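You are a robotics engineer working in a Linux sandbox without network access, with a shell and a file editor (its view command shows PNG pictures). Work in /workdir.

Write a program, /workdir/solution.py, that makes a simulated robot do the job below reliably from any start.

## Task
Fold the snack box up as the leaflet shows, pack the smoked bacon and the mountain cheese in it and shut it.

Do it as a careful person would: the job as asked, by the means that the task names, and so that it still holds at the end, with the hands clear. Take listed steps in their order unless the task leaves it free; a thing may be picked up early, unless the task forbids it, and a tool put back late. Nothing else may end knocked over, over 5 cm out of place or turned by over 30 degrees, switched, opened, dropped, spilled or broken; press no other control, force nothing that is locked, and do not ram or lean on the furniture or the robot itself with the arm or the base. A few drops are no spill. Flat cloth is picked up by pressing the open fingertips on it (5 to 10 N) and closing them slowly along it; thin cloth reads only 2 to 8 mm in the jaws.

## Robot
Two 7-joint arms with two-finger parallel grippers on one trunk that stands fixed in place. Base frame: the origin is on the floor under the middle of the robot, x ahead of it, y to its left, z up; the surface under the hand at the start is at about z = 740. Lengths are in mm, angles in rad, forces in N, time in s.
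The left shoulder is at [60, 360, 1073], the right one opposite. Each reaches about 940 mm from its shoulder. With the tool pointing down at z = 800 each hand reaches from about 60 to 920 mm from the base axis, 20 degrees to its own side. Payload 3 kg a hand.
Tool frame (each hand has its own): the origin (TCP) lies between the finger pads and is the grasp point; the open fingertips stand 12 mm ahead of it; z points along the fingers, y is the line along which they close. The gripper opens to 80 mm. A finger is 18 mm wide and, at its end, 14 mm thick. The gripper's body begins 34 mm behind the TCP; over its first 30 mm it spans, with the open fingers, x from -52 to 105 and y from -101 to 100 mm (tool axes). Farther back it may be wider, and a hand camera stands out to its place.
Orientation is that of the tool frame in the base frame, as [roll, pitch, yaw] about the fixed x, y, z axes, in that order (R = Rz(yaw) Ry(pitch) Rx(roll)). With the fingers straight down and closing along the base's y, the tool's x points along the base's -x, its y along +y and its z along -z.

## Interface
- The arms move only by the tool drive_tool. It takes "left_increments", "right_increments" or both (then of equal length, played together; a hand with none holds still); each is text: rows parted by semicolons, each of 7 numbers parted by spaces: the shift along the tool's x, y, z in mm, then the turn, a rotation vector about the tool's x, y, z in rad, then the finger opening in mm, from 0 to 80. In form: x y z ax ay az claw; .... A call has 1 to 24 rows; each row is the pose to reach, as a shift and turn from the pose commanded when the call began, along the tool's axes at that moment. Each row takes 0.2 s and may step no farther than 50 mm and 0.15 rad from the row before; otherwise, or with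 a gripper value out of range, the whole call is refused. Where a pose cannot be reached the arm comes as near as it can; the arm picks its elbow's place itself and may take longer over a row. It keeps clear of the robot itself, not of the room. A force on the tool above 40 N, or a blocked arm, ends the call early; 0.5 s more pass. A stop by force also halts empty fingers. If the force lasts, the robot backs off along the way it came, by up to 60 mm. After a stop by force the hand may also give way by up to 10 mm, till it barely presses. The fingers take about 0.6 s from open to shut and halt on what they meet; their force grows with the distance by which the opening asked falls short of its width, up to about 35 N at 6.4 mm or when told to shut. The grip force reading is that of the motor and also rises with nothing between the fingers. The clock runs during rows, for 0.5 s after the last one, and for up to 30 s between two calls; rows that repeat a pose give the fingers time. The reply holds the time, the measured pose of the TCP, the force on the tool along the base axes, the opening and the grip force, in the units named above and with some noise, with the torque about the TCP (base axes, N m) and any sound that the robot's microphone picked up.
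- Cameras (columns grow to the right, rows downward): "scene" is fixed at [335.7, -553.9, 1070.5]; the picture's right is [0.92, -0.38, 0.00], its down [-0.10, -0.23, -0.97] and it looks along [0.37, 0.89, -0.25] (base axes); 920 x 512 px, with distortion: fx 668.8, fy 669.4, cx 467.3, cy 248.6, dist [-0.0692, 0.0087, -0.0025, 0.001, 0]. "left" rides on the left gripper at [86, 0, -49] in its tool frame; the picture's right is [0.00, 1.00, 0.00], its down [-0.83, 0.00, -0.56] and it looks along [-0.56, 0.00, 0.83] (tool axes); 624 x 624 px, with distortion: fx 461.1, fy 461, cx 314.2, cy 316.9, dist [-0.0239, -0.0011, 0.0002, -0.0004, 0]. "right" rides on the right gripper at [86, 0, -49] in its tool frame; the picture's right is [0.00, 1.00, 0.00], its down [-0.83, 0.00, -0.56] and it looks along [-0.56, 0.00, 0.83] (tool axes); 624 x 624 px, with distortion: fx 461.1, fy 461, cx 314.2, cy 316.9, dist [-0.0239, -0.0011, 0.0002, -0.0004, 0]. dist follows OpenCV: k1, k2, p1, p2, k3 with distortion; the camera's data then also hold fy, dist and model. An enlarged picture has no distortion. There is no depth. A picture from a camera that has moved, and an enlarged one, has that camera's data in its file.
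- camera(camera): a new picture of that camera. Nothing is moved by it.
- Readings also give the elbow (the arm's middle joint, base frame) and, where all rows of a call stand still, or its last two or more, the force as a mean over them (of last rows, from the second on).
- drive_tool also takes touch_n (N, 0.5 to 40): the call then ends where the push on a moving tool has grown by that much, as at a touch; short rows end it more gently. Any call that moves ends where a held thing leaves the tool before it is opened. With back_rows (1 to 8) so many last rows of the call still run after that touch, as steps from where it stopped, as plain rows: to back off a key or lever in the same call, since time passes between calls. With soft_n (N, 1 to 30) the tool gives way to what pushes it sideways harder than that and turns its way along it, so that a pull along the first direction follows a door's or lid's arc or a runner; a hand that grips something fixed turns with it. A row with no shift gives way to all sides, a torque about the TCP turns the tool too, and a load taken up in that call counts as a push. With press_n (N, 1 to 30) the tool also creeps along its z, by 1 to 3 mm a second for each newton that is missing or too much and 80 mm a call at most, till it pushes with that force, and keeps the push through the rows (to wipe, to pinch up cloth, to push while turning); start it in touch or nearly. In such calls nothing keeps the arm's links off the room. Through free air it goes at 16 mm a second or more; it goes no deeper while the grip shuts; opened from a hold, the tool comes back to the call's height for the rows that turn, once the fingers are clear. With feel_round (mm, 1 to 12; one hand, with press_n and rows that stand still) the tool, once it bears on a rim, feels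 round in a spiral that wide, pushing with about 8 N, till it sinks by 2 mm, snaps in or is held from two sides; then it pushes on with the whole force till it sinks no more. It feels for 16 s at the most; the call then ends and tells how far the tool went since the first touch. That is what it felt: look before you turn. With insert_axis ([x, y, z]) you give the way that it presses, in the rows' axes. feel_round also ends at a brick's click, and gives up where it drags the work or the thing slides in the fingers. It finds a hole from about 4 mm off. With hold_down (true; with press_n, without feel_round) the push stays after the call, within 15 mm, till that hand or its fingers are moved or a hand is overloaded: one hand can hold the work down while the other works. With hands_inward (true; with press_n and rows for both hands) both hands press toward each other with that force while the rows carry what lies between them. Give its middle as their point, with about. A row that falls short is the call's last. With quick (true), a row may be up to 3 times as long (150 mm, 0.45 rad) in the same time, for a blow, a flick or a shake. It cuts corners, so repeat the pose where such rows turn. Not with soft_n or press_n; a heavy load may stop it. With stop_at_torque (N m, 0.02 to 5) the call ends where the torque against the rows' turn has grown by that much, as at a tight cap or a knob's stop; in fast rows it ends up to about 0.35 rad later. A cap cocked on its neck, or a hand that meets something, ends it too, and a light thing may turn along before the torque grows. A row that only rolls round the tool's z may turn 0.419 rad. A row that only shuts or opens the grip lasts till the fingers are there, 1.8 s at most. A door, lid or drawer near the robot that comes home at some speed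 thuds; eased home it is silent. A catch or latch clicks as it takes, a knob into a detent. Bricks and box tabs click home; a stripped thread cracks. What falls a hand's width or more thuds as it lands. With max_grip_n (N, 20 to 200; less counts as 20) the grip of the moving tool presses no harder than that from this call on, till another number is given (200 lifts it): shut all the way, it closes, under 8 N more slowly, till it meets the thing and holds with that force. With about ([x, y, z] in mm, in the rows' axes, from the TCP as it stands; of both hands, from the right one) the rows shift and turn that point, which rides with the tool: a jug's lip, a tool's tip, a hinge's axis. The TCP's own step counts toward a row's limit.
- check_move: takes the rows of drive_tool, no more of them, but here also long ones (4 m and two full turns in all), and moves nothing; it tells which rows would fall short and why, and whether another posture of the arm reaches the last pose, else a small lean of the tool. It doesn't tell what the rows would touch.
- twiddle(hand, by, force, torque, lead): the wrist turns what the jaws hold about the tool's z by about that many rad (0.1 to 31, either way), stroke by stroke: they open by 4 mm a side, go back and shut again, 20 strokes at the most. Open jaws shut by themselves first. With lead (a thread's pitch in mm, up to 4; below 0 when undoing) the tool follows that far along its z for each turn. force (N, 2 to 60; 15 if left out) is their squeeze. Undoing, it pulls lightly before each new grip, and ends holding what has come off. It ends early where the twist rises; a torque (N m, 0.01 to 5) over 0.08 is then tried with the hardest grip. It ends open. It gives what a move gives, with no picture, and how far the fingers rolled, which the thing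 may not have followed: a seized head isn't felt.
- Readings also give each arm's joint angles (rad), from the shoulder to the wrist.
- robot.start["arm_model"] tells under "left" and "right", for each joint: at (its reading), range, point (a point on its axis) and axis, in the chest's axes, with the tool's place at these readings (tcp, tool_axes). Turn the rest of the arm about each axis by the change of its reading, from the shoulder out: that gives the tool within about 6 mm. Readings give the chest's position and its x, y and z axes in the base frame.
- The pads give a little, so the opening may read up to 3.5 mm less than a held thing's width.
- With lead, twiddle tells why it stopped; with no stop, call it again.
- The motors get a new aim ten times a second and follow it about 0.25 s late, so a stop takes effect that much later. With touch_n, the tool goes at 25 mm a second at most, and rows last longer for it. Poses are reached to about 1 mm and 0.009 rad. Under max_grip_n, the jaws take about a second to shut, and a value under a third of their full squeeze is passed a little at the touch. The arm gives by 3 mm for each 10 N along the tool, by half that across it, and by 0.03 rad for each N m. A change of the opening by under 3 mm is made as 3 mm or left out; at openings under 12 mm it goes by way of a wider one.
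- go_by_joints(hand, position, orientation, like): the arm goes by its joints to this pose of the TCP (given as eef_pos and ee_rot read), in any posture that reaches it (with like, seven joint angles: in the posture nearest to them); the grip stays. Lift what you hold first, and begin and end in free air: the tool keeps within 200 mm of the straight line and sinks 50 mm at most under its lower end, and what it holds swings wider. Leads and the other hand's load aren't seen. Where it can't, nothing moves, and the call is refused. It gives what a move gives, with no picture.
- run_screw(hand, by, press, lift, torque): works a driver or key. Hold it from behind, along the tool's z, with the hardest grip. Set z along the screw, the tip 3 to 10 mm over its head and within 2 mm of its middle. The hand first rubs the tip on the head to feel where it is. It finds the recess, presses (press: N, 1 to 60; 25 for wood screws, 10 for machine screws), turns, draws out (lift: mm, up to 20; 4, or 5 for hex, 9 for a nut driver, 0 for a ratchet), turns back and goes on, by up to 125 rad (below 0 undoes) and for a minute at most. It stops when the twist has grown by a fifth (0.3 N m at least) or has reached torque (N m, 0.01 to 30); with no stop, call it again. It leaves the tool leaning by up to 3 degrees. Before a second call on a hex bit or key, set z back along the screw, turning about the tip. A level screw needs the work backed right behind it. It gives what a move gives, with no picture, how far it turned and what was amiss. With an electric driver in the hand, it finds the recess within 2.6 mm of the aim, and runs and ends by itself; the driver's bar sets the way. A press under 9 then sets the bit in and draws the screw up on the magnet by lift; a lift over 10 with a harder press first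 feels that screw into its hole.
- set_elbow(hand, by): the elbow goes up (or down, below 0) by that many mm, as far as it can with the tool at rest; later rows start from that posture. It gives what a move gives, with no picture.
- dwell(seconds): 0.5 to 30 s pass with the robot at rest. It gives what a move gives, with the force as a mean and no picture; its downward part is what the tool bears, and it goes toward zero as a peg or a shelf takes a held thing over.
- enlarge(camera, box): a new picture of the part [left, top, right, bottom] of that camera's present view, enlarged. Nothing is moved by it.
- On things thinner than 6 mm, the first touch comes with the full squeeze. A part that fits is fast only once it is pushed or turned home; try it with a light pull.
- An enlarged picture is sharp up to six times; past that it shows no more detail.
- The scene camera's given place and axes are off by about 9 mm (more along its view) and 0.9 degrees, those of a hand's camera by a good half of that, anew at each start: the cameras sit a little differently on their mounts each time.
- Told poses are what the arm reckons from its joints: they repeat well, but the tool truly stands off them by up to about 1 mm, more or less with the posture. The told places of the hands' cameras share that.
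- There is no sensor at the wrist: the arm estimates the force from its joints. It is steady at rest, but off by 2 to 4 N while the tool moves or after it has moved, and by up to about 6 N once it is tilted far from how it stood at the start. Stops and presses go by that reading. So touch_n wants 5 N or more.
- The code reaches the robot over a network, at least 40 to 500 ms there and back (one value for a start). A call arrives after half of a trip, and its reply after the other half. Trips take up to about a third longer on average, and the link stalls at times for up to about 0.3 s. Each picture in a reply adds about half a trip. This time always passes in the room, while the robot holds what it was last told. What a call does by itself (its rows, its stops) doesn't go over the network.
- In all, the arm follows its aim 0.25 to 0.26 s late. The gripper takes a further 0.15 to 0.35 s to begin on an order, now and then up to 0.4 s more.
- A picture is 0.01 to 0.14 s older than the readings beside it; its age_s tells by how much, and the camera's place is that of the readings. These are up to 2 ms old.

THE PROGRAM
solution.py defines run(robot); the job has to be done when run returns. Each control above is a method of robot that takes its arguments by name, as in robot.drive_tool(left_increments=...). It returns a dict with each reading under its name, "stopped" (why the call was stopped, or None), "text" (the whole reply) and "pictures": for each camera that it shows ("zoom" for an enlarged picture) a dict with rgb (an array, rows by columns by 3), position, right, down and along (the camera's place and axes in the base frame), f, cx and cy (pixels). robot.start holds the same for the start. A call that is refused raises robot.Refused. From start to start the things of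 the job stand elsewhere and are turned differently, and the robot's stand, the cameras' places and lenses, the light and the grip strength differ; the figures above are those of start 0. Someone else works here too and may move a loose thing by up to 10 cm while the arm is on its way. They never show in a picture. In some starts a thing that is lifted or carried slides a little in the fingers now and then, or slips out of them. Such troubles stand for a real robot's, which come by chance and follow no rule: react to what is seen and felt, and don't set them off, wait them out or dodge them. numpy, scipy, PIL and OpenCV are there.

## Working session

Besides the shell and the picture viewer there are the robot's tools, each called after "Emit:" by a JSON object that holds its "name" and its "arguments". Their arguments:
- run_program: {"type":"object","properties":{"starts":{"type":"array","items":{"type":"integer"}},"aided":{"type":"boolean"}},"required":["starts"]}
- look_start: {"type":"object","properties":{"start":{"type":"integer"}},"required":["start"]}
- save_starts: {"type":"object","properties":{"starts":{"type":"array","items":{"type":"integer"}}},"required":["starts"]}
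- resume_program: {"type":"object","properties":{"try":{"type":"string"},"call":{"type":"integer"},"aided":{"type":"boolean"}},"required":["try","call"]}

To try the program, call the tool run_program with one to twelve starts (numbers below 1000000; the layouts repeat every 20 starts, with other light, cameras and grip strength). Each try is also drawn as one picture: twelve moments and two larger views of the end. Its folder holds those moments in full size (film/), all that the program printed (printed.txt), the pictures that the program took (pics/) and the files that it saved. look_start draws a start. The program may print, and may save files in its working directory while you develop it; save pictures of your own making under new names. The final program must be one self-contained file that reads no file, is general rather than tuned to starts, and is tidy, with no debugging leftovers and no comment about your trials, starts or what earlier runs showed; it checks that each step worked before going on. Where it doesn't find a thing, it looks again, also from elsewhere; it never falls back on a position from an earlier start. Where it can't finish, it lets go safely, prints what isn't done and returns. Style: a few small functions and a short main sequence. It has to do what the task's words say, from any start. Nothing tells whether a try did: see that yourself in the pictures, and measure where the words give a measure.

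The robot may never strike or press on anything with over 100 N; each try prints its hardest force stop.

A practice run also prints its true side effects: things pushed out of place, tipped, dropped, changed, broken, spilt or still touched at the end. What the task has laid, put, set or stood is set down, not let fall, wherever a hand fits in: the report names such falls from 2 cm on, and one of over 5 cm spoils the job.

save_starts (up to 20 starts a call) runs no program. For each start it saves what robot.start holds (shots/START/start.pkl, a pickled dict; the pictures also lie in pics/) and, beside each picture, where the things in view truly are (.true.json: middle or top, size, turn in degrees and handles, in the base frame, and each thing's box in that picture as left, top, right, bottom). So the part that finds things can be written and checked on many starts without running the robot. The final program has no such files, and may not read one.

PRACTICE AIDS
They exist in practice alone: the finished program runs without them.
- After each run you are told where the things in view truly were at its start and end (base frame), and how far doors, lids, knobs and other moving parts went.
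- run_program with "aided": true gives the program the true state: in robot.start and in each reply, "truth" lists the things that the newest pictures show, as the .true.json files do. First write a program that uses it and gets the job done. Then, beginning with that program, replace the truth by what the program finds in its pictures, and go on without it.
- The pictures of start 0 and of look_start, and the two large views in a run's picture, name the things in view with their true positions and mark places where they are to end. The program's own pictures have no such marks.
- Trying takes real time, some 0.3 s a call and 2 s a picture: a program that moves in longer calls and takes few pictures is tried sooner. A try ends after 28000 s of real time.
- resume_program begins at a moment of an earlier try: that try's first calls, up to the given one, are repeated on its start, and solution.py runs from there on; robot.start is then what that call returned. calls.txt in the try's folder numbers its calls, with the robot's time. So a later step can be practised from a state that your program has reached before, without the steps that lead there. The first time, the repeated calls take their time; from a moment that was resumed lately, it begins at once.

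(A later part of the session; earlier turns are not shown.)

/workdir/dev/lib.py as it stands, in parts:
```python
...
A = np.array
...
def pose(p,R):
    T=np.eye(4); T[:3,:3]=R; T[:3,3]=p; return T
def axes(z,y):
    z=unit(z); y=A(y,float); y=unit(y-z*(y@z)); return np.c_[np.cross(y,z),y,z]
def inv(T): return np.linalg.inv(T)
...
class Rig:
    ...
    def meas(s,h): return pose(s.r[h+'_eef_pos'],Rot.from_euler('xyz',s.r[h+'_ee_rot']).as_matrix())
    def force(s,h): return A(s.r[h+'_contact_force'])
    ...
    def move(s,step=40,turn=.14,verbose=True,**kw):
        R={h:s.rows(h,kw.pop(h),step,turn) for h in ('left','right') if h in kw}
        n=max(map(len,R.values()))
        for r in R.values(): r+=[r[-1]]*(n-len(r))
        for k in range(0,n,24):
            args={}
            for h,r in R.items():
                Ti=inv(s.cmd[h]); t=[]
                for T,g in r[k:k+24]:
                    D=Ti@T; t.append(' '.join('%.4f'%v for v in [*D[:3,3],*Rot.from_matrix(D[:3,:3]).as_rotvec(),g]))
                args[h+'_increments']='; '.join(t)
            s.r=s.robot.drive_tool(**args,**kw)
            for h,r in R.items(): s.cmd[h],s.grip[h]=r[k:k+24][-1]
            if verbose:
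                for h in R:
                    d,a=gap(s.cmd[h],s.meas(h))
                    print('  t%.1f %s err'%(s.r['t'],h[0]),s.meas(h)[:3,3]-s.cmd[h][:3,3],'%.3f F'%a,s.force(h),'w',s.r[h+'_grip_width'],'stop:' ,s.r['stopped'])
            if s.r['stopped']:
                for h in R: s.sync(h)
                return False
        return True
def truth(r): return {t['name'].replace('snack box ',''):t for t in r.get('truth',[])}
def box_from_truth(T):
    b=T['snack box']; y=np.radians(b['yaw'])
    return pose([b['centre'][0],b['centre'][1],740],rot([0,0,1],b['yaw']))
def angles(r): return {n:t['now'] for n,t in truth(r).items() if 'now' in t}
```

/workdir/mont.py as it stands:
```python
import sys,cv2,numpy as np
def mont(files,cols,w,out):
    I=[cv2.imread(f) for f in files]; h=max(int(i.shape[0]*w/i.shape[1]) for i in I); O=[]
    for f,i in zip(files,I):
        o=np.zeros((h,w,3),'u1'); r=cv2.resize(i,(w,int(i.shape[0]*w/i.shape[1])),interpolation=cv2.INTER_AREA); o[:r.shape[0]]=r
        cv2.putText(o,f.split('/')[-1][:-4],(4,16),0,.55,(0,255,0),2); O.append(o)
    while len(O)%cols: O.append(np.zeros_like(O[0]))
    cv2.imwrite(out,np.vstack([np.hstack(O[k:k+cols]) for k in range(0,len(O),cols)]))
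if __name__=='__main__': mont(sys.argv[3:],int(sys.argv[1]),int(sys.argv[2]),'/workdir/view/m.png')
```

View /workdir/view/m.png

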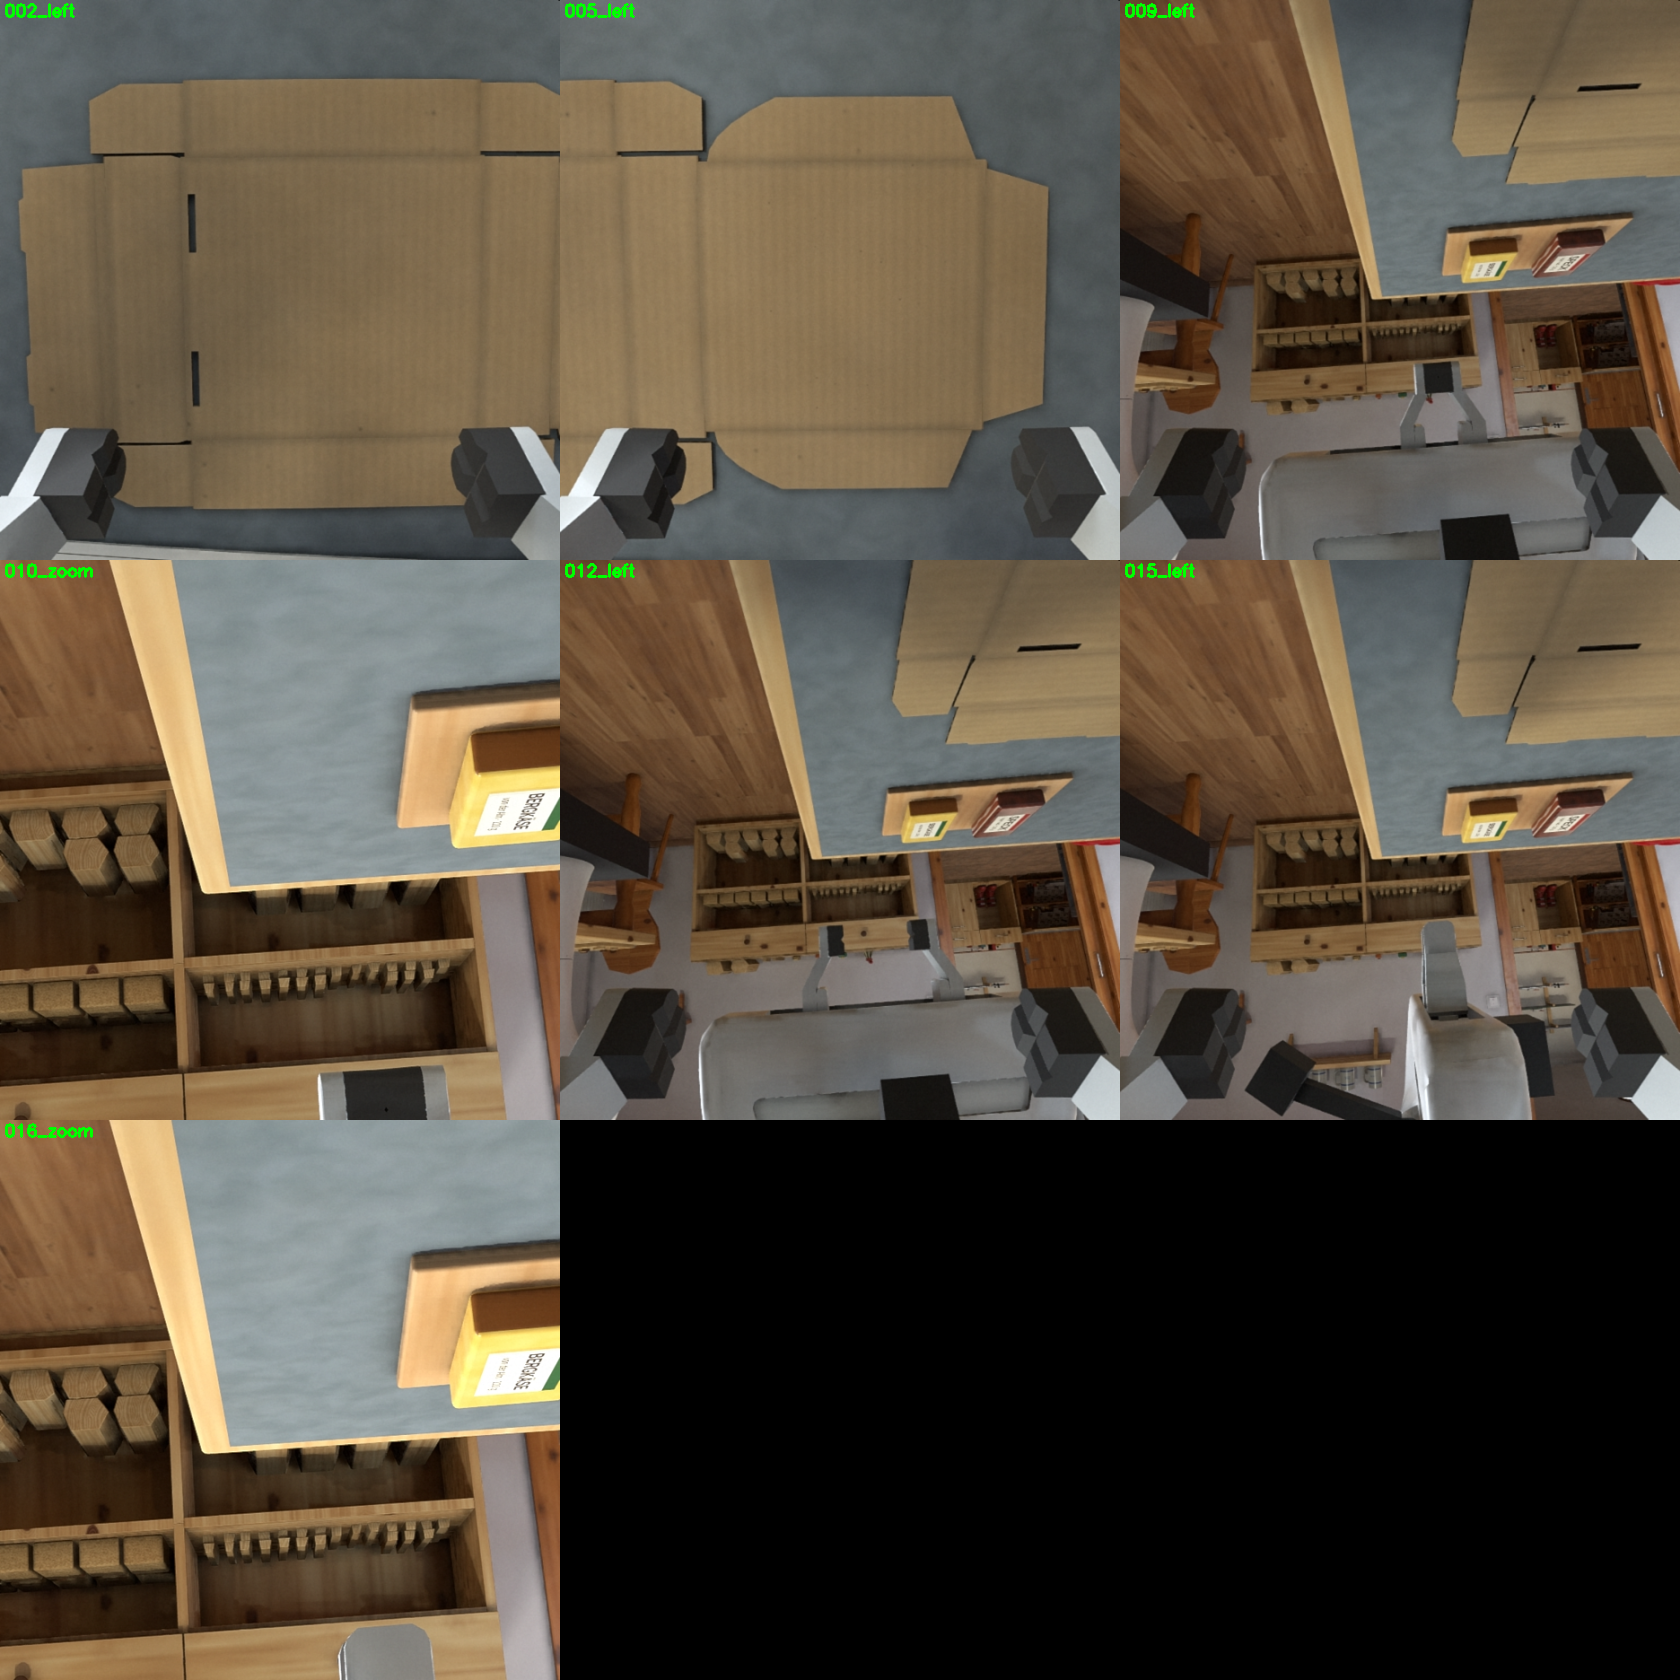

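```bash
cd /workdir; cat > vis.py <<'E'
import cv2,numpy as np,json
def load(f):
    p=json.load(open(f[:-4]+'.json')); p={k:(np.array(v) if isinstance(v,list) else v) for k,v in p.items()}; p['rgb']=cv2.imread(f)[...,::-1]; return p
def proj(p,P):
    Q=(P-p['position'])@np.array([p['right'],p['down'],p['along']]).T
    a=Q[...,0]/Q[...,2]; b=Q[...,1]/Q[...,2]; k=p.get('dist',np.zeros(5)); r=a*a+b*b; g=1+k[0]*r+k[1]*r*r
    u=p['f']*(a*g+2*k[2]*a*b+k[3]*(r+2*a*a))+p['cx']; v=p.get('fy',p['f'])*(b*g+k[2]*(r+2*b*b)+2*k[3]*a*b)+p['cy']
    u=np.where((Q[...,2]<5)|(r>2),-1,u)
    return np.stack([u,v],-1)
def plane(p,o,e1,e2,r1,r2,s,grid=10):
    a=np.arange(r1[0],r1[1],s); b=np.arange(r2[0],r2[1],s)
    P=np.array(o,float)+a[None,:,None]*np.array(e1)+b[:,None,None]*np.array(e2)
    uv=proj(p,P).astype('f4'); im=cv2.remap(np.ascontiguousarray(p['rgb'][...,::-1]),uv[...,0],uv[...,1],cv2.INTER_CUBIC)
    if grid:
        ov=im.copy()
        for x in np.arange(np.ceil(r1[0]/grid)*grid,r1[1],grid):
            c=int(round((x-r1[0])/s)); cv2.line(ov,(c,0),(c,im.shape[0]),(255,255,255),1)
            if x%(2*grid)==0: cv2.putText(im,'%d'%x,(c-10,12),0,.4,(0,255,0),1)
        for y in np.arange(np.ceil(r2[0]/grid)*grid,r2[1],grid):
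            c=int(round((y-r2[0])/s)); cv2.line(ov,(0,c),(im.shape[1],c),(255,255,255),1)
            if y%(2*grid)==0: cv2.putText(im,'%d'%y,(0,c+4),0,.4,(0,255,0),1)
        im=cv2.addWeighted(im,.8,ov,.2,0)
    return im
E
python3 - <<'E'
from vis import *
y=np.radians(.4);e1=[-np.sin(y),np.cos(y),0];e2=[np.cos(y),np.sin(y),0]
a=plane(load('runs/003_start6/pics/002_left.png'),[680.3,127.3,743],e1,e2,(-215,100),(-155,20),1/3)
b=plane(load('runs/003_start6/pics/005_left.png'),[680.3,127.3,743],e1,e2,(80,395),(-155,20),1/3)
cv2.imwrite('view/m.png',np.hstack([a,b]))
p=load('runs/003_start6/pics/009_left.png')
a=plane(p,[520,-20+9,900],[1,0,0],[0,0,-1],(-120,120),(-80,20),1/4)
b=plane(load('runs/003_start6/pics/015_left.png'),[520,-20+14,900],[1,0,0],[0,0,-1],(-120,120),(-80,20),1/4)
cv2.imwrite('view/m2.png',np.hstack([a,b]))
E
grep -o "chest position.*" runs/003_start6/printed.txt | cut -c1-300
```

```text
chest position: [-0.1, -0.1, 1073.0]
chest position', 'chest axes', 'truth', 'pictures']) dict_keys([])
```

View /workdir/view/m.png

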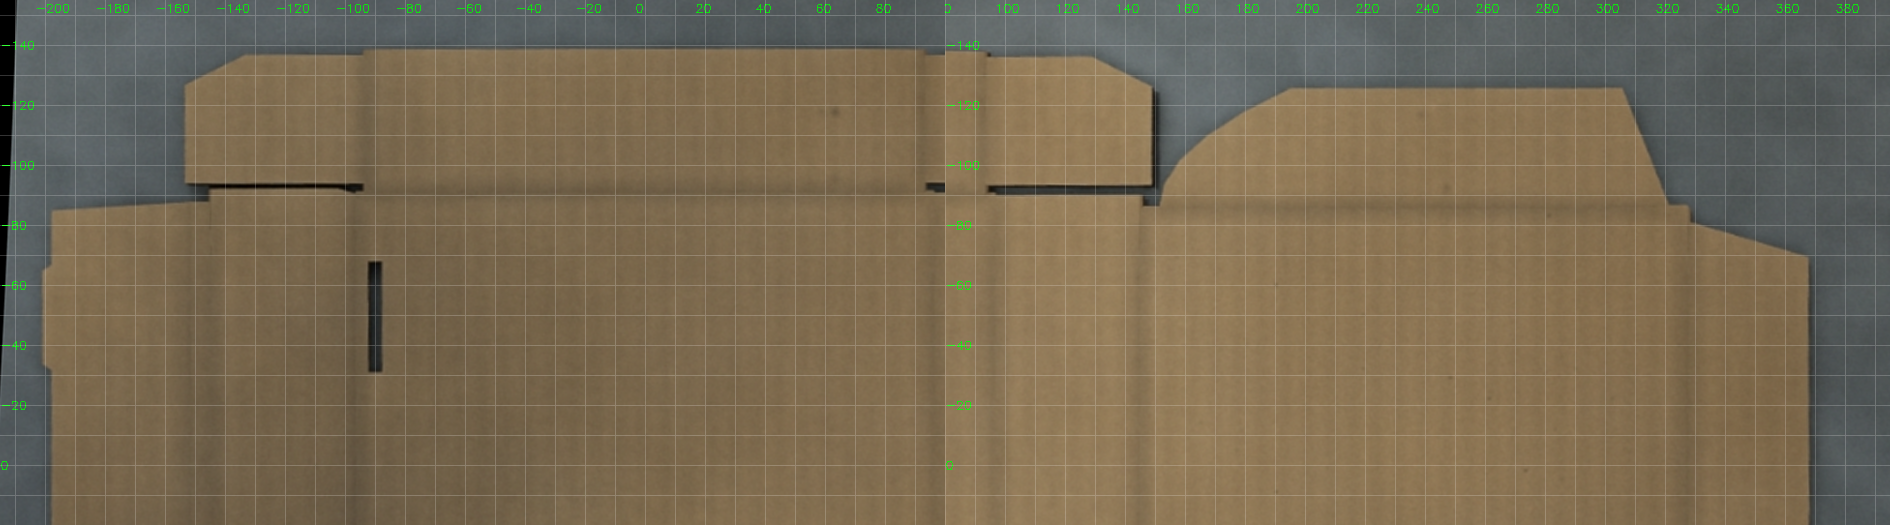

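View /workdir/view/m2.png

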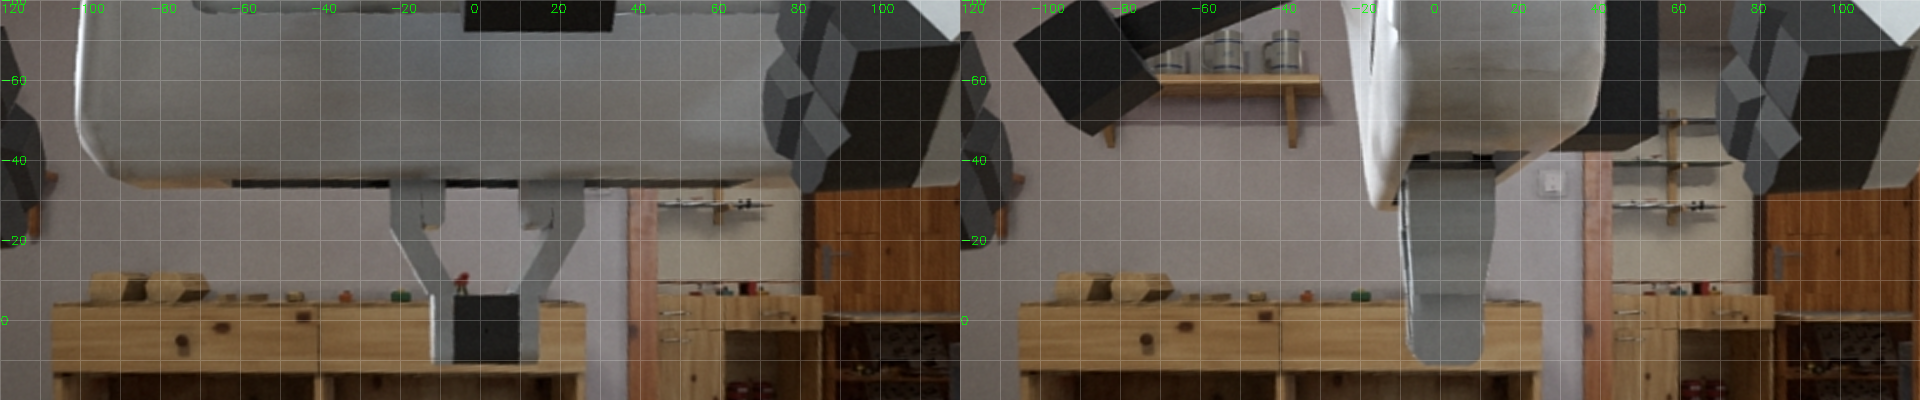

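```bash
cd /workdir; cat > dev/e2.py <<'E'
def run(robot):
    g=Rig(robot); B=box_from_truth(truth(robot.start))
    def tip(p,z,y): 
        R=axes(z,y); return B@pose(A(p,float)-R@[0,0,12],R)
    def st(tag,pic=True):
        r=robot.camera(camera='scene') if pic else g.r
        T=truth(r); print(tag,{k:v for k,v in angles(r).items() if abs(v)>.5},T.get('snack box',{}).get('centre'),T.get('snack box',{}).get('yaw'))
    zr=[0,np.sin(.5),-np.cos(.5)]
    g.move(right=[(tip([20,-60,100],zr,[1,0,0]),0),tip([20,-60,20],zr,[1,0,0])],left=[(tip([-160,50,100],[0,0,-1],[1,0,0]),0),tip([-160,50,15],[0,0,-1],[1,0,0])])
    print(g.cmd['right'][:3,0],g.cmd['left'][:3,0])
    g.move(right=[tip([20,-60,0],zr,[1,0,0])],touch_n=6,step=3); print(inv(B)@g.meas('right'))
    g.move(right=[None,None,None,None,None],press_n=15,hold_down=True);print(inv(B)@g.meas('right'))
    g.move(left=[tip([-160,50,-5],[0,0,-1],[1,0,0])],touch_n=5,step=2); print(inv(B)@g.meas('left'))
    for z in (2,1,.5,0,-.5,-1):
        g.move(left=[tip([-160,50,z],[0,0,-1],[1,0,0]),None,None])
    L=lambda u,z: tip([u-14,50,z],[0,0,-1],[1,0,0])
    for u in (-143,-141,-140,-139,-138,-137):
        g.move(left=[L(u,.3),None,None])
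    st('pushed')
    for a in (10,20,40,60,90):
        r=45.5; t=np.radians(a)
        g.move(left=[L(-91.5-r*np.cos(t),.3+r*np.sin(t)-4*np.sin(t)),None],step=3)
        st('a%d'%a,a in(20,90))
    def back():
        g.move(left=[L(-150,30)]); st('free',False); robot.dwell(seconds=5); st('free 5s')
    back()
    for u in (-70,-55):
        g.move(left=[L(-92,25),L(u,25)],step=4); st('u%d'%u); back()
    print(robot.start['truth'][0])
E
cat dev/lib.py dev/e2.py > solution.py
```

```text
(no output)
```

Emit:
{"name": "run_program", "arguments": {"starts": [6], "aided": true}}

```text
start 6: the program ran to its end; ended at 79 s after 38 calls; force stops 0; side effects: snack box is still touched; picture: runs/004_start6/film.png
truly, at the start (base frame, mm): snack box middle [680.0, 127.0, 741.0], turned 0.0 degrees; smoked bacon middle [702.0, -226.0, 757.0], turned -87.0 degrees; snack box inside top [680.0, 129.0, 743.0], turned 0.0 degrees; mountain cheese middle [610.0, -231.0, 757.0], turned -87.0 degrees; snack box left back ear middle [564.0, 247.0, 741.0], turned to 0.0 degrees (shut 90.0, open 0.0); snack box left side middle [565.0, 127.0, 741.0], turned to 0.0 degrees (shut 90.0, open 0.0); snack box back wall middle [680.0, 248.0, 741.0], turned to -0.0 degrees (shut 90.0, open 0.0); snack box left lid wing middle [573.0, 366.0, 741.0], turned to 0.0 degrees (shut 90.0, open 0.0); picnic board middle [656.0, -228.0, 744.0], turned -87.0 degrees; snack box lid middle [679.0, 364.0, 741.0], turned to 0.0 degrees (shut 90.0, open 0.0); snack box left front ear middle [566.0, 4.0, 741.0], turned to -0.0 degrees (shut 90.0, open 0.0); snack box inner wall middle [682.0, -48.0, 741.0], turned to 0.0 degrees (shut 90.0, open 0.0); snack box right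 back ear middle [795.0, 248.0, 741.0], turned to 0.0 degrees (shut 90.0, open 0.0); snack box front wall middle [681.0, 7.0, 741.0], turned to -0.0 degrees (shut 90.0, open 0.0); snack box wall top middle [681.0, -21.0, 741.0], turned to -0.0 degrees (shut 90.0, open 0.0); snack box right side middle [796.0, 128.0, 741.0], turned to 0.0 degrees (shut 90.0, open 0.0)
truly, at the end (base frame, mm): snack box middle [683.0, 130.0, 741.0], turned 1.0 degrees; smoked bacon middle [702.0, -226.0, 757.0], turned -87.0 degrees; snack box inside top [683.0, 132.0, 743.0], turned 1.0 degrees; mountain cheese middle [610.0, -231.0, 757.0], turned -87.0 degrees; snack box front wall middle [684.0, 10.0, 742.0], turned to 0.0 degrees (shut 90.0, open 0.0); snack box left side middle [567.0, 129.0, 742.0], turned to 0.0 degrees (shut 90.0, open 0.0); snack box wall top middle [684.0, -18.0, 742.0], turned to -0.0 degrees (shut 90.0, open 0.0); snack box left back ear middle [566.0, 249.0, 742.0], turned to 0.0 degrees (shut 90.0, open 0.0); snack box inner wall middle [684.0, -45.0, 742.0], turned to -0.0 degrees (shut 90.0, open 0.0); snack box right front ear middle [799.0, 9.0, 742.0], turned to -0.0 degrees (shut 90.0, open 0.0); snack box right side middle [798.0, 131.0, 742.0], turned to 0.0 degrees (shut 90.0, open 0.0); snack box left front ear middle [568.0, 7.0, 742.0], turned to 0.0 degrees (shut 90.0, open 0.0); snack box back wall middle [681.0, 251.0, 741.0], turned to 0.0 degrees (shut 90.0, open 0.0); snack box left lid wing middle [575.0, 369.0, 742.0], turned to 0.0 degrees (shut 90.0, open 0.0); snack box right back ear middle [797.0, 252.0, 742.0], turned to 0.0 degrees (shut 90.0, open 0.0); leaflet middle [950.0, 117.0, 873.0], turned -94.0 degrees
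truly, parts that move: snack box left back ear turns from 90 (shut) to 0 (open) degrees: 0 at the start, 0 to 0 on the way, 0 at the end; snack box left side turns from 90 (shut) to 0 (open) degrees: 0 at the start, 0 to 0 on the way, 0 at the end; snack box back wall turns from 90 (shut) to 0 (open) degrees: -0 at the start, -0 to -0 on the way, 0 at the end; snack box left lid wing turns from 90 (shut) to 0 (open) degrees: 0 at the start, 0 to 0 on the way, 0 at the end; snack box lid turns from 90 (shut) to 0 (open) degrees: 0 at the start, 0 to 0 on the way, -0 at the end; snack box left front ear turns from 90 (shut) to 0 (open) degrees: -0 at the start, -0 to -0 on the way, 0 at the end; snack box inner wall turns from 90 (shut) to 0 (open) degrees: 0 at the start, 0 to 0 on the way, -0 at the end; snack box right back ear turns from 90 (shut) to 0 (open) degrees: 0 at the start, 0 to 0 on the way, 0 at the end
s was asked; the commanded pose now lies on the row's line, as far along as the tool got
[[  -0.     1.    -0.  -160.7]
 [   1.     0.     0.    49.9]
 [   0.    -0.    -1.    12.1]
 [   0.     0.     0.     1. ]]
  t12.4 l err [ 0.3 -0.3  0.3] 0.002 F [ 0.4 -1.2 -1.1] w 0.0 stop: None
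  t14.0 l err [0.  0.  0.4] 0.002 F [ 0.7 -0.9 -0.6] w 0.0 stop: None
  t15.4 l err [-0.1 -0.1  0.1] 0.002 F [ 1.3 -0.9 -0.3] w 0.0 stop: None
  t16.9 l err [-0.1 -0.1  0.6] 0.002 F [ 1.3 -0.8 -0.4] w 0.0 stop: None
  t18.4 l err [-0.2 -0.1  0.8] 0.002 F [ 1.3 -0.5  1.1] w 0.0 stop: None
  t19.9 l err [-0.2 -0.1  1.3] 0.002 F [ 2.  -0.2  2.2] w 0.0 stop: None
  t21.5 l err [-0.1 -0.1  0.2] 0.002 F [ 1.1 -0.5 -1.5] w 0.0 stop: None
  t23.0 l err [-0.4 -0.4  0.5] 0.002 F [ 0.4 -1.6 -2. ] w 0.0 stop: None
  t24.5 l err [ 0.  -0.1  0.7] 0.002 F [ 0.7 -1.5 -1.6] w 0.0 stop: None
  t26.1 l err [-0.1 -0.1  0.2] 0.002 F [ 0.5 -1.3 -1.2] w 0.0 stop: None
  t27.6 l err [0.3 0.  0.5] 0.002 F [ 0.5 -1.  -1.4] w 0.0 stop: None
  t29.1 l err [ 0.  -0.5  0.6] 0.002 F [ 0.4 -1.1 -1.3] w 0.0 stop: None
pushed {} [682.0, 130.0, 741.0] 1.0
  t31.5 l err [ 0.  -0.3  0.3] 0.002 F [ 1.1 -0.9 -1.2] w 0.0 stop: None
a10 {} [682.0, 130.0, 741.0] 1.0
  t33.2 l err [-0.2 -0.6  0.4] 0.002 F [ 0.7 -0.3 -1.4] w 0.0 stop: None
a20 {} [682.0, 130.0, 741.0] 1.0
  t35.9 l err [-0.3  0.1  0.3] 0.002 F [ 0.9 -0.1 -1.6] w 0.0 stop: None
a40 {} [682.0, 130.0, 741.0] 1.0
  t38.2 l err [-0.2  0.2 -0.2] 0.002 F [-0.4 -0.4 -0.9] w 0.0 stop: None
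a60 {} [682.0, 130.0, 741.0] 1.0
  t40.9 l err [0.  0.3 0.1] 0.002 F [ 1.1 -1.1 -0.7] w 0.0 stop: None
a90 {} [682.0, 130.0, 741.0] 1.0
  t42.8 l err [-0.6  0.   0. ] 0.003 F [ 1.4 -1.4 -1. ] w 0.0 stop: None
free {} [682.0, 130.0, 741.0] 1.0
free 5s {} [682.0, 130.0, 741.0] 1.0
  t54.4 l err [ 0.4 -0.3 -0.2] 0.003 F [ 0.  -0.3 -1.1] w 0.0 stop: None
u-70 {} [683.0, 130.0, 741.0] 1.0
  t56.7 l err [-0.2 -0.1  0.6] 0.003 F [ 1.1 -0.1 -2.3] w 0.0 stop: None
free {} [683.0, 130.0, 741.0] 1.0
free 5s {} [683.0, 130.0, 741.0] 1.0
  t69.0 l err [-0.3 -0.2 -0.2] 0.003 F [-1.  -1.5 -1. ] w 0.0 stop: None
  t70.1 l err [-0.2  0.4  0.5] 0.003 F [-0.9 -2.5 -1.5] w 0.0 stop: None
u-55 {} [683.0, 130.0, 741.0] 1.0
  t72.1 l err [0.  0.4 0.5] 0.004 F [ 2.3 -1.6 -1.2] w 0.0 stop: None
free {} [683.0, 130.0, 741.0] 1.0
free 5s {} [683.0, 130.0, 741.0] 1.0
{'name': 'snack box', 'centre': [680.0, 127.0, 741.0], 'size': [183.0, 193.0, 3.0], 'yaw': 0.0, 'tilt': 0, 'foot_top_z': [740.0, 743.0]}
```

```bash
cd /workdir; head -c 2500 runs/004_start6/printed.txt; python3 mont.py 2 800 runs/004_start6/film/0{3,5}*.png
```

```text
  t3.8 l err [-0.1 -0.6 -0.1] 0.002 F [ 0.  -1.8 -0.2] w 0.0 stop: None
  t3.8 r err [ 0.3  0.2 -0. ] 0.004 F [-0.1  1.   2.1] w 0.0 stop: None
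[0.  0.9 0.5] [0. 1. 0.]
  t6.1 r err [ 0.7 -0.   7.4] 0.006 F [-0.3  0.5  4.4] w 0.0 stop: stopped in row 7 (right hand): the force on the tool changed by as much as was asked; the commanded pose now lies on the row's line, as far along as the tool got
[[  0.    1.   -0.   20.7]
 [  0.9  -0.    0.5 -65.8]
 [  0.5  -0.   -0.9  17.9]
 [  0.    0.    0.    1. ]]
  t8.0 r err [1.7 2.8 0. ] 0.005 F [-2.6 -2.6 15.2] w 0.0 stop: None
[[ -0.    1.    0.   22.4]
 [  0.9  -0.    0.5 -63. ]
 [  0.5   0.   -0.9  17.9]
 [  0.    0.    0.    1. ]]
  t10.8 l err [-0.7 -0.1  5.1] 0.002 F [ 0.8 -0.9  0. ] w 0.0 stop: stopped in row 10 (left hand): the force on the tool changed by as much as was asked; the commanded pose now lies on the row's line, as far along as the tool got
[[  -0.     1.    -0.  -160.7]
 [   1.     0.     0.    49.9]
 [   0.    -0.    -1.    12.1]
 [   0.     0.     0.     1. ]]
  t12.4 l err [ 0.3 -0.3  0.3] 0.002 F [ 0.4 -1.2 -1.1] w 0.0 stop: None
  t14.0 l err [0.  0.  0.4] 0.002 F [ 0.7 -0.9 -0.6] w 0.0 stop: None
  t15.4 l err [-0.1 -0.1  0.1] 0.002 F [ 1.3 -0.9 -0.3] w 0.0 stop: None
  t16.9 l err [-0.1 -0.1  0.6] 0.002 F [ 1.3 -0.8 -0.4] w 0.0 stop: None
  t18.4 l err [-0.2 -0.1  0.8] 0.002 F [ 1.3 -0.5  1.1] w 0.0 stop: None
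  t19.9 l err [-0.2 -0.1  1.3] 0.002 F [ 2.  -0.2  2.2] w 0.0 stop: None
  t21.5 l err [-0.1 -0.1  0.2] 0.002 F [ 1.1 -0.5 -1.5] w 0.0 stop: None
  t23.0 l err [-0.4 -0.4  0.5] 0.002 F [ 0.4 -1.6 -2. ] w 0.0 stop: None
  t24.5 l err [ 0.  -0.1  0.7] 0.002 F [ 0.7 -1.5 -1.6] w 0.0 stop: None
  t26.1 l err [-0.1 -0.1  0.2] 0.002 F [ 0.5 -1.3 -1.2] w 0.0 stop: None
  t27.6 l err [0.3 0.  0.5] 0.002 F [ 0.5 -1.  -1.4] w 0.0 stop: None
  t29.1 l err [ 0.  -0.5  0.6] 0.002 F [ 0.4 -1.1 -1.3] w 0.0 stop: None
pushed {} [682.0, 130.0, 741.0] 1.0
  t31.5 l err [ 0.  -0.3  0.3] 0.002 F [ 1.1 -0.9 -1.2] w 0.0 stop: None
a10 {} [682.0, 130.0, 741.0] 1.0
  t33.2 l err [-0.2 -0.6  0.4] 0.002 F [ 0.7 -0.3 -1.4] w 0.0 stop: None
a20 {} [682.0, 130.0, 741.0] 1.0
  t35.9 l err [-0.3  0.1  0.3] 0.002 F [ 0.9 -0.1 -1.6] w 0.0 stop: None
a40 {} [682.0, 130.0, 741.0] 1.0
  t38.2 l err [-0.2  0.2 -0.2] 0.002 F [-0.4 -0.4 -0.9] w 0.0 stop: None
a60 {} [682.0, 130.0, 741.0] 1.0
  t40.9 l err [0.  0.3 0.1] 0.002 F [ 1.1 -1.1 -0.7] w 0.0 stop: None
a90 {} [682.0, 130.0, 741.0] 1.0
  t42.8 l err [-0.6  0.   0
```

View /workdir/view/m.png

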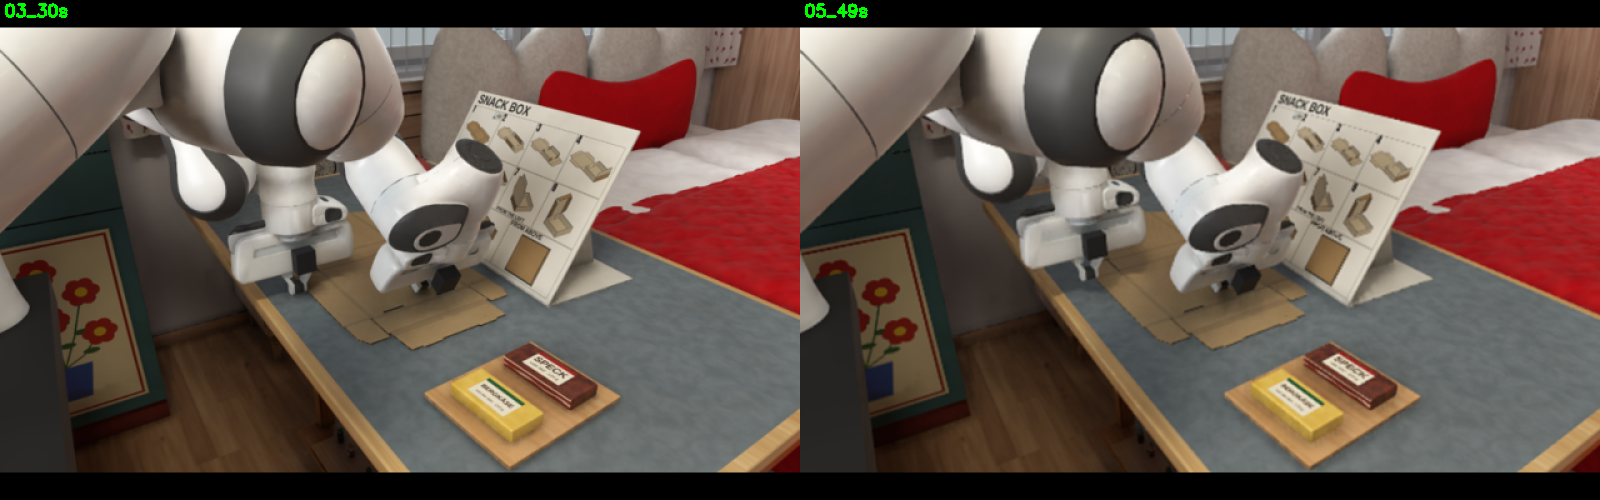

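```bash
cd /workdir; sed -i "s/'stop:' ,s.r\['stopped'\]/(s.r['stopped'] or '')[:60]/" dev/lib.py; cat > dev/e2.py <<'E'
def run(robot):
    g=Rig(robot); B=box_from_truth(truth(robot.start))
    def tip(p,z,y): 
        R=axes(z,y); return B@pose(A(p,float)-R@[0,0,12],R)
    def st(tag,pic=False):
        r=robot.camera(camera='scene') if pic else g.r
        T=truth(r); print(tag,{k:v for k,v in angles(r).items() if abs(v)>.5},T.get('snack box',{}).get('centre'),T.get('snack box',{}).get('yaw'),g.force('left'),g.force('right'))
    zr=[0,np.sin(.5),-np.cos(.5)]
    q=dict(verbose=False)
    g.move(right=[(tip([20,-60,100],zr,[1,0,0]),0),tip([20,-60,20],zr,[1,0,0])],left=[(tip([-160,50,100],[0,0,-1],[1,0,0]),0),tip([-160,50,15],[0,0,-1],[1,0,0])],**q)
    g.move(right=[tip([20,-60,7],zr,[1,0,0]),tip([20,-60,1.5],zr,[1,0,0])],step=3); 
    L=lambda u,z: tip([u-14,50,z],[0,0,-1],[1,0,0])
    g.move(left=[L(-146,.3)],step=3,**q)
    for u in (-139,-138,-137,-136,-135):
        g.move(left=[L(u,.3),None,None],**q);st(u)
    for a in (5,10,20,40,60,90):
        r=43.5; t=np.radians(a)
        g.move(left=[L(-91.5-r*np.cos(t),.3+r*np.sin(t)-4*np.sin(t)),None],step=3,**q)
        st('a%d'%a,a in(20,90))
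    def back():
        g.move(left=[L(-150,30)],**q); st('free',False); g.r=robot.dwell(seconds=5); st('free 5s')
    back()
    for u in (-70,-55):
        g.move(left=[L(-150,10),L(-92,25),L(u,25)],step=4,**q); st('u%d'%u,True); back()
E
cat dev/lib.py dev/e2.py > solution.py
```

```text
(no output)
```

Emit:
{"name": "run_program", "arguments": {"starts": [6], "aided": true}}

```text
start 6: the program ran to its end; ended at 67 s after 28 calls; force stops 0; side effects: snack box is still touched; picture: runs/005_start6/film.png
truly, at the start (base frame, mm): snack box middle [680.0, 127.0, 741.0], turned 0.0 degrees; smoked bacon middle [702.0, -226.0, 757.0], turned -87.0 degrees; snack box inside top [680.0, 129.0, 743.0], turned 0.0 degrees; mountain cheese middle [610.0, -231.0, 757.0], turned -87.0 degrees; snack box left back ear middle [564.0, 247.0, 741.0], turned to 0.0 degrees (shut 90.0, open 0.0); snack box left side middle [565.0, 127.0, 741.0], turned to 0.0 degrees (shut 90.0, open 0.0); snack box back wall middle [680.0, 248.0, 741.0], turned to -0.0 degrees (shut 90.0, open 0.0); snack box left lid wing middle [573.0, 366.0, 741.0], turned to 0.0 degrees (shut 90.0, open 0.0); picnic board middle [656.0, -228.0, 744.0], turned -87.0 degrees; snack box lid middle [679.0, 364.0, 741.0], turned to 0.0 degrees (shut 90.0, open 0.0); snack box left front ear middle [566.0, 4.0, 741.0], turned to -0.0 degrees (shut 90.0, open 0.0); snack box inner wall middle [682.0, -48.0, 741.0], turned to 0.0 degrees (shut 90.0, open 0.0); snack box right back ear middle [795.0, 248.0, 741.0], turned to 0.0 degrees (shut 90.0, open 0.0); snack box front wall middle [681.0, 7.0, 741.0], turned to -0.0 degrees (shut 90.0, open 0.0); snack box wall top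 middle [681.0, -21.0, 741.0], turned to -0.0 degrees (shut 90.0, open 0.0); snack box right side middle [796.0, 128.0, 741.0], turned to 0.0 degrees (shut 90.0, open 0.0)
truly, at the end (base frame, mm): snack box middle [683.0, 128.0, 741.0], turned 0.0 degrees; smoked bacon middle [702.0, -226.0, 757.0], turned -87.0 degrees; snack box inside top [683.0, 130.0, 743.0], turned 0.0 degrees; mountain cheese middle [610.0, -231.0, 757.0], turned -87.0 degrees; snack box front wall middle [683.0, 7.0, 742.0], turned to 0.0 degrees (shut 90.0, open 0.0); snack box left side middle [567.0, 128.0, 742.0], turned to 0.5 degrees (shut 90.0, open 0.0); snack box wall top middle [683.0, -20.0, 742.0], turned to -0.0 degrees (shut 90.0, open 0.0); snack box left back ear middle [568.0, 248.0, 742.0], turned to 0.0 degrees (shut 90.0, open 0.0); snack box inner wall middle [683.0, -47.0, 742.0], turned to -0.0 degrees (shut 90.0, open 0.0); snack box right front ear middle [798.0, 5.0, 742.0], turned to 0.0 degrees (shut 90.0, open 0.0); snack box right side middle [799.0, 127.0, 742.0], turned to 0.0 degrees (shut 90.0, open 0.0); snack box left front ear middle [567.0, 6.0, 742.0], turned to 0.0 degrees (shut 90.0, open 0.0); snack box back wall middle [684.0, 249.0, 741.0], turned to -0.0 degrees (shut 90.0, open 0.0); snack box left lid wing middle [578.0, 368.0, 742.0], turned to 0.0 degrees (shut 90.0, open 0.0); snack box right back ear middle [799.0, 248.0, 742.0], turned to 0.0 degrees (shut 90.0, open 0.0); leaflet middle [950.0, 117.0, 873.0], turned -94.0 degrees
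truly, parts that move: snack box left back ear turns from 90 (shut) to 0 (open) degrees: 0 at the start, 0 to 0 on the way, 0 at the end; snack box left side turns from 90 (shut) to 0 (open) degrees: 0 at the start, 0 to 5.4 on the way, 0.5 at the end; snack box back wall turns from 90 (shut) to 0 (open) degrees: -0 at the start, -0 to -0 on the way, -0 at the end; snack box left lid wing turns from 90 (shut) to 0 (open) degrees: 0 at the start, 0 to 0 on the way, 0 at the end; snack box lid turns from 90 (shut) to 0 (open) degrees: 0 at the start, 0 to 0 on the way, 0 at the end; snack box left front ear turns from 90 (shut) to 0 (open) degrees: -0 at the start, -0 to -0 on the way, 0 at the end; snack box inner wall turns from 90 (shut) to 0 (open) degrees: 0 at the start, 0 to 0 on the way, -0 at the end; snack box right back ear turns from 90 (shut) to 0 (open) degrees: 0 at the start, 0 to 0 on the way, 0 at the end
  t6.1 r err [0.7 0.1 5.7] 0.006 F [-3.6 -1.1 13.8] w 0.0 
-139 {} [681.0, 128.0, 741.0] 0.0 [-1.3 -0.8 -0.7] [-3.4 -1.1 13.7]
-138 {} [681.0, 128.0, 741.0] 0.0 [-1.  -1.  -0.4] [-3.2 -1.2 13.7]
-137 {} [681.0, 128.0, 741.0] 0.0 [-0.6 -1.  -0.4] [-3.3 -1.2 13.6]
-136 {} [681.0, 128.0, 741.0] 0.0 [-2.7 -1.5  1.4] [-2.1 -0.7 13.3]
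-135 {} [682.0, 128.0, 741.0] 0.0 [-2.7 -0.5  0.2] [-1.2 -0.4 13. ]
a5 {'left side': 3.2} [682.0, 128.0, 742.0] 0.0 [-2.1  0.1 -2.4] [-1.1 -0.5 12.9]
a10 {'left side': 5.4} [683.0, 128.0, 742.0] 0.0 [-2.3  0.3 -3.6] [ 0.2 -0.4 12.6]
a20 {} [683.0, 128.0, 741.0] 0.0 [ 1.4 -0.8 -1.9] [ 0.8  0.1 12.4]
a40 {} [683.0, 128.0, 741.0] 0.0 [ 0.  -1.5 -1.1] [ 1.   0.2 12.1]
a60 {} [683.0, 128.0, 741.0] 0.0 [ 0.3 -0.6 -1.1] [ 0.7  0.1 12.3]
a90 {} [683.0, 128.0, 741.0] 0.0 [-0.7 -1.3 -1.8] [ 0.8  0.1 12.1]
free {} [683.0, 128.0, 741.0] 0.0 [ 1.7 -0.5 -0.9] [ 0.8  0.  12.6]
free 5s {} [683.0, 128.0, 741.0] 0.0 [ 1.6 -0.4 -0.3] [ 0.9  0.1 12.3]
u-70 {} [683.0, 128.0, 741.0] 0.0 [ 0.  -1.1 -0.7] [ 1.2  0.2 11.9]
free {} [683.0, 128.0, 741.0] 0.0 [ 1.2 -1.5 -0.8] [ 1.3  0.1 12. ]
free 5s {} [683.0, 128.0, 741.0] 0.0 [ 1.1 -1.6 -0.6] [ 0.9  0.1 12.3]
u-55 {} [683.0, 128.0, 741.0] 0.0 [-1.4 -1.5 -1.4] [ 0.6  0.  12.4]
free {} [683.0, 128.0, 741.0] 0.0 [ 2.3 -2.  -1.6] [ 0.8 -0.2 12.6]
free 5s {} [683.0, 128.0, 741.0] 0.0 [ 2.2 -2.  -1.5] [ 0.7 -0.2 12.5]
```

```bash
cd /workdir; cat > dev/e2.py <<'E'
def run(robot):
    g=Rig(robot); B=box_from_truth(truth(robot.start))
    def tip(p,z,y): 
        R=axes(z,y); return B@pose(A(p,float)-R@[0,0,12],R)
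    def st(tag,pic=False):
        r=robot.camera(camera='scene') if pic else g.r
        T=truth(r); print(tag,{k:v for k,v in angles(r).items() if abs(v)>.5},T.get('snack box',{}).get('centre'),T.get('snack box',{}).get('yaw'),g.force('left'),g.force('right'),(inv(B)@g.meas('left'))[:3,3]+[14,0,-12])
    zr=[0,np.sin(.5),-np.cos(.5)]
    q=dict(verbose=False)
    g.move(right=[(tip([0,-60,100],zr,[1,0,0]),60),tip([0,-60,20],zr,[1,0,0])],left=[(tip([-160,50,100],[0,0,-1],[1,0,0]),0),tip([-160,50,15],[0,0,-1],[1,0,0])],**q)
    g.move(right=[tip([0,-60,7],zr,[1,0,0]),tip([0,-60,-1],zr,[1,0,0])],step=3); 
    L=lambda u,z: tip([u-14,50,z],[0,0,-1],[1,0,0])
    g.move(left=[L(-146,-.3)],step=3,**q)
    for u in (-139,-137,-135,-133,-131):
        g.move(left=[L(u,-.3),None,None],**q);st(u)
    for a in (5,10,20,30,45,60,90):
        r=39.5; t=np.radians(a)
        g.move(left=[L(-91.5+8-48*np.cos(t) if a<50 else -91.5-36*np.cos(t),-.3+48*np.sin(t) if a<50 else 33),None],step=3,**q)
        st('a%d'%a,a in(20,90))
    def back():
        g.move(left=[L(-150,30)],**q); st('free',False); g.r=robot.dwell(seconds=5); st('free 5s')
    back()
    for u in (-70,-55):
        g.move(left=[L(-150,10),L(-92,25),L(u,25)],step=4,**q); st('u%d'%u,True); back()
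E
cat dev/lib.py dev/e2.py > solution.py
```

```text
(no output)
```

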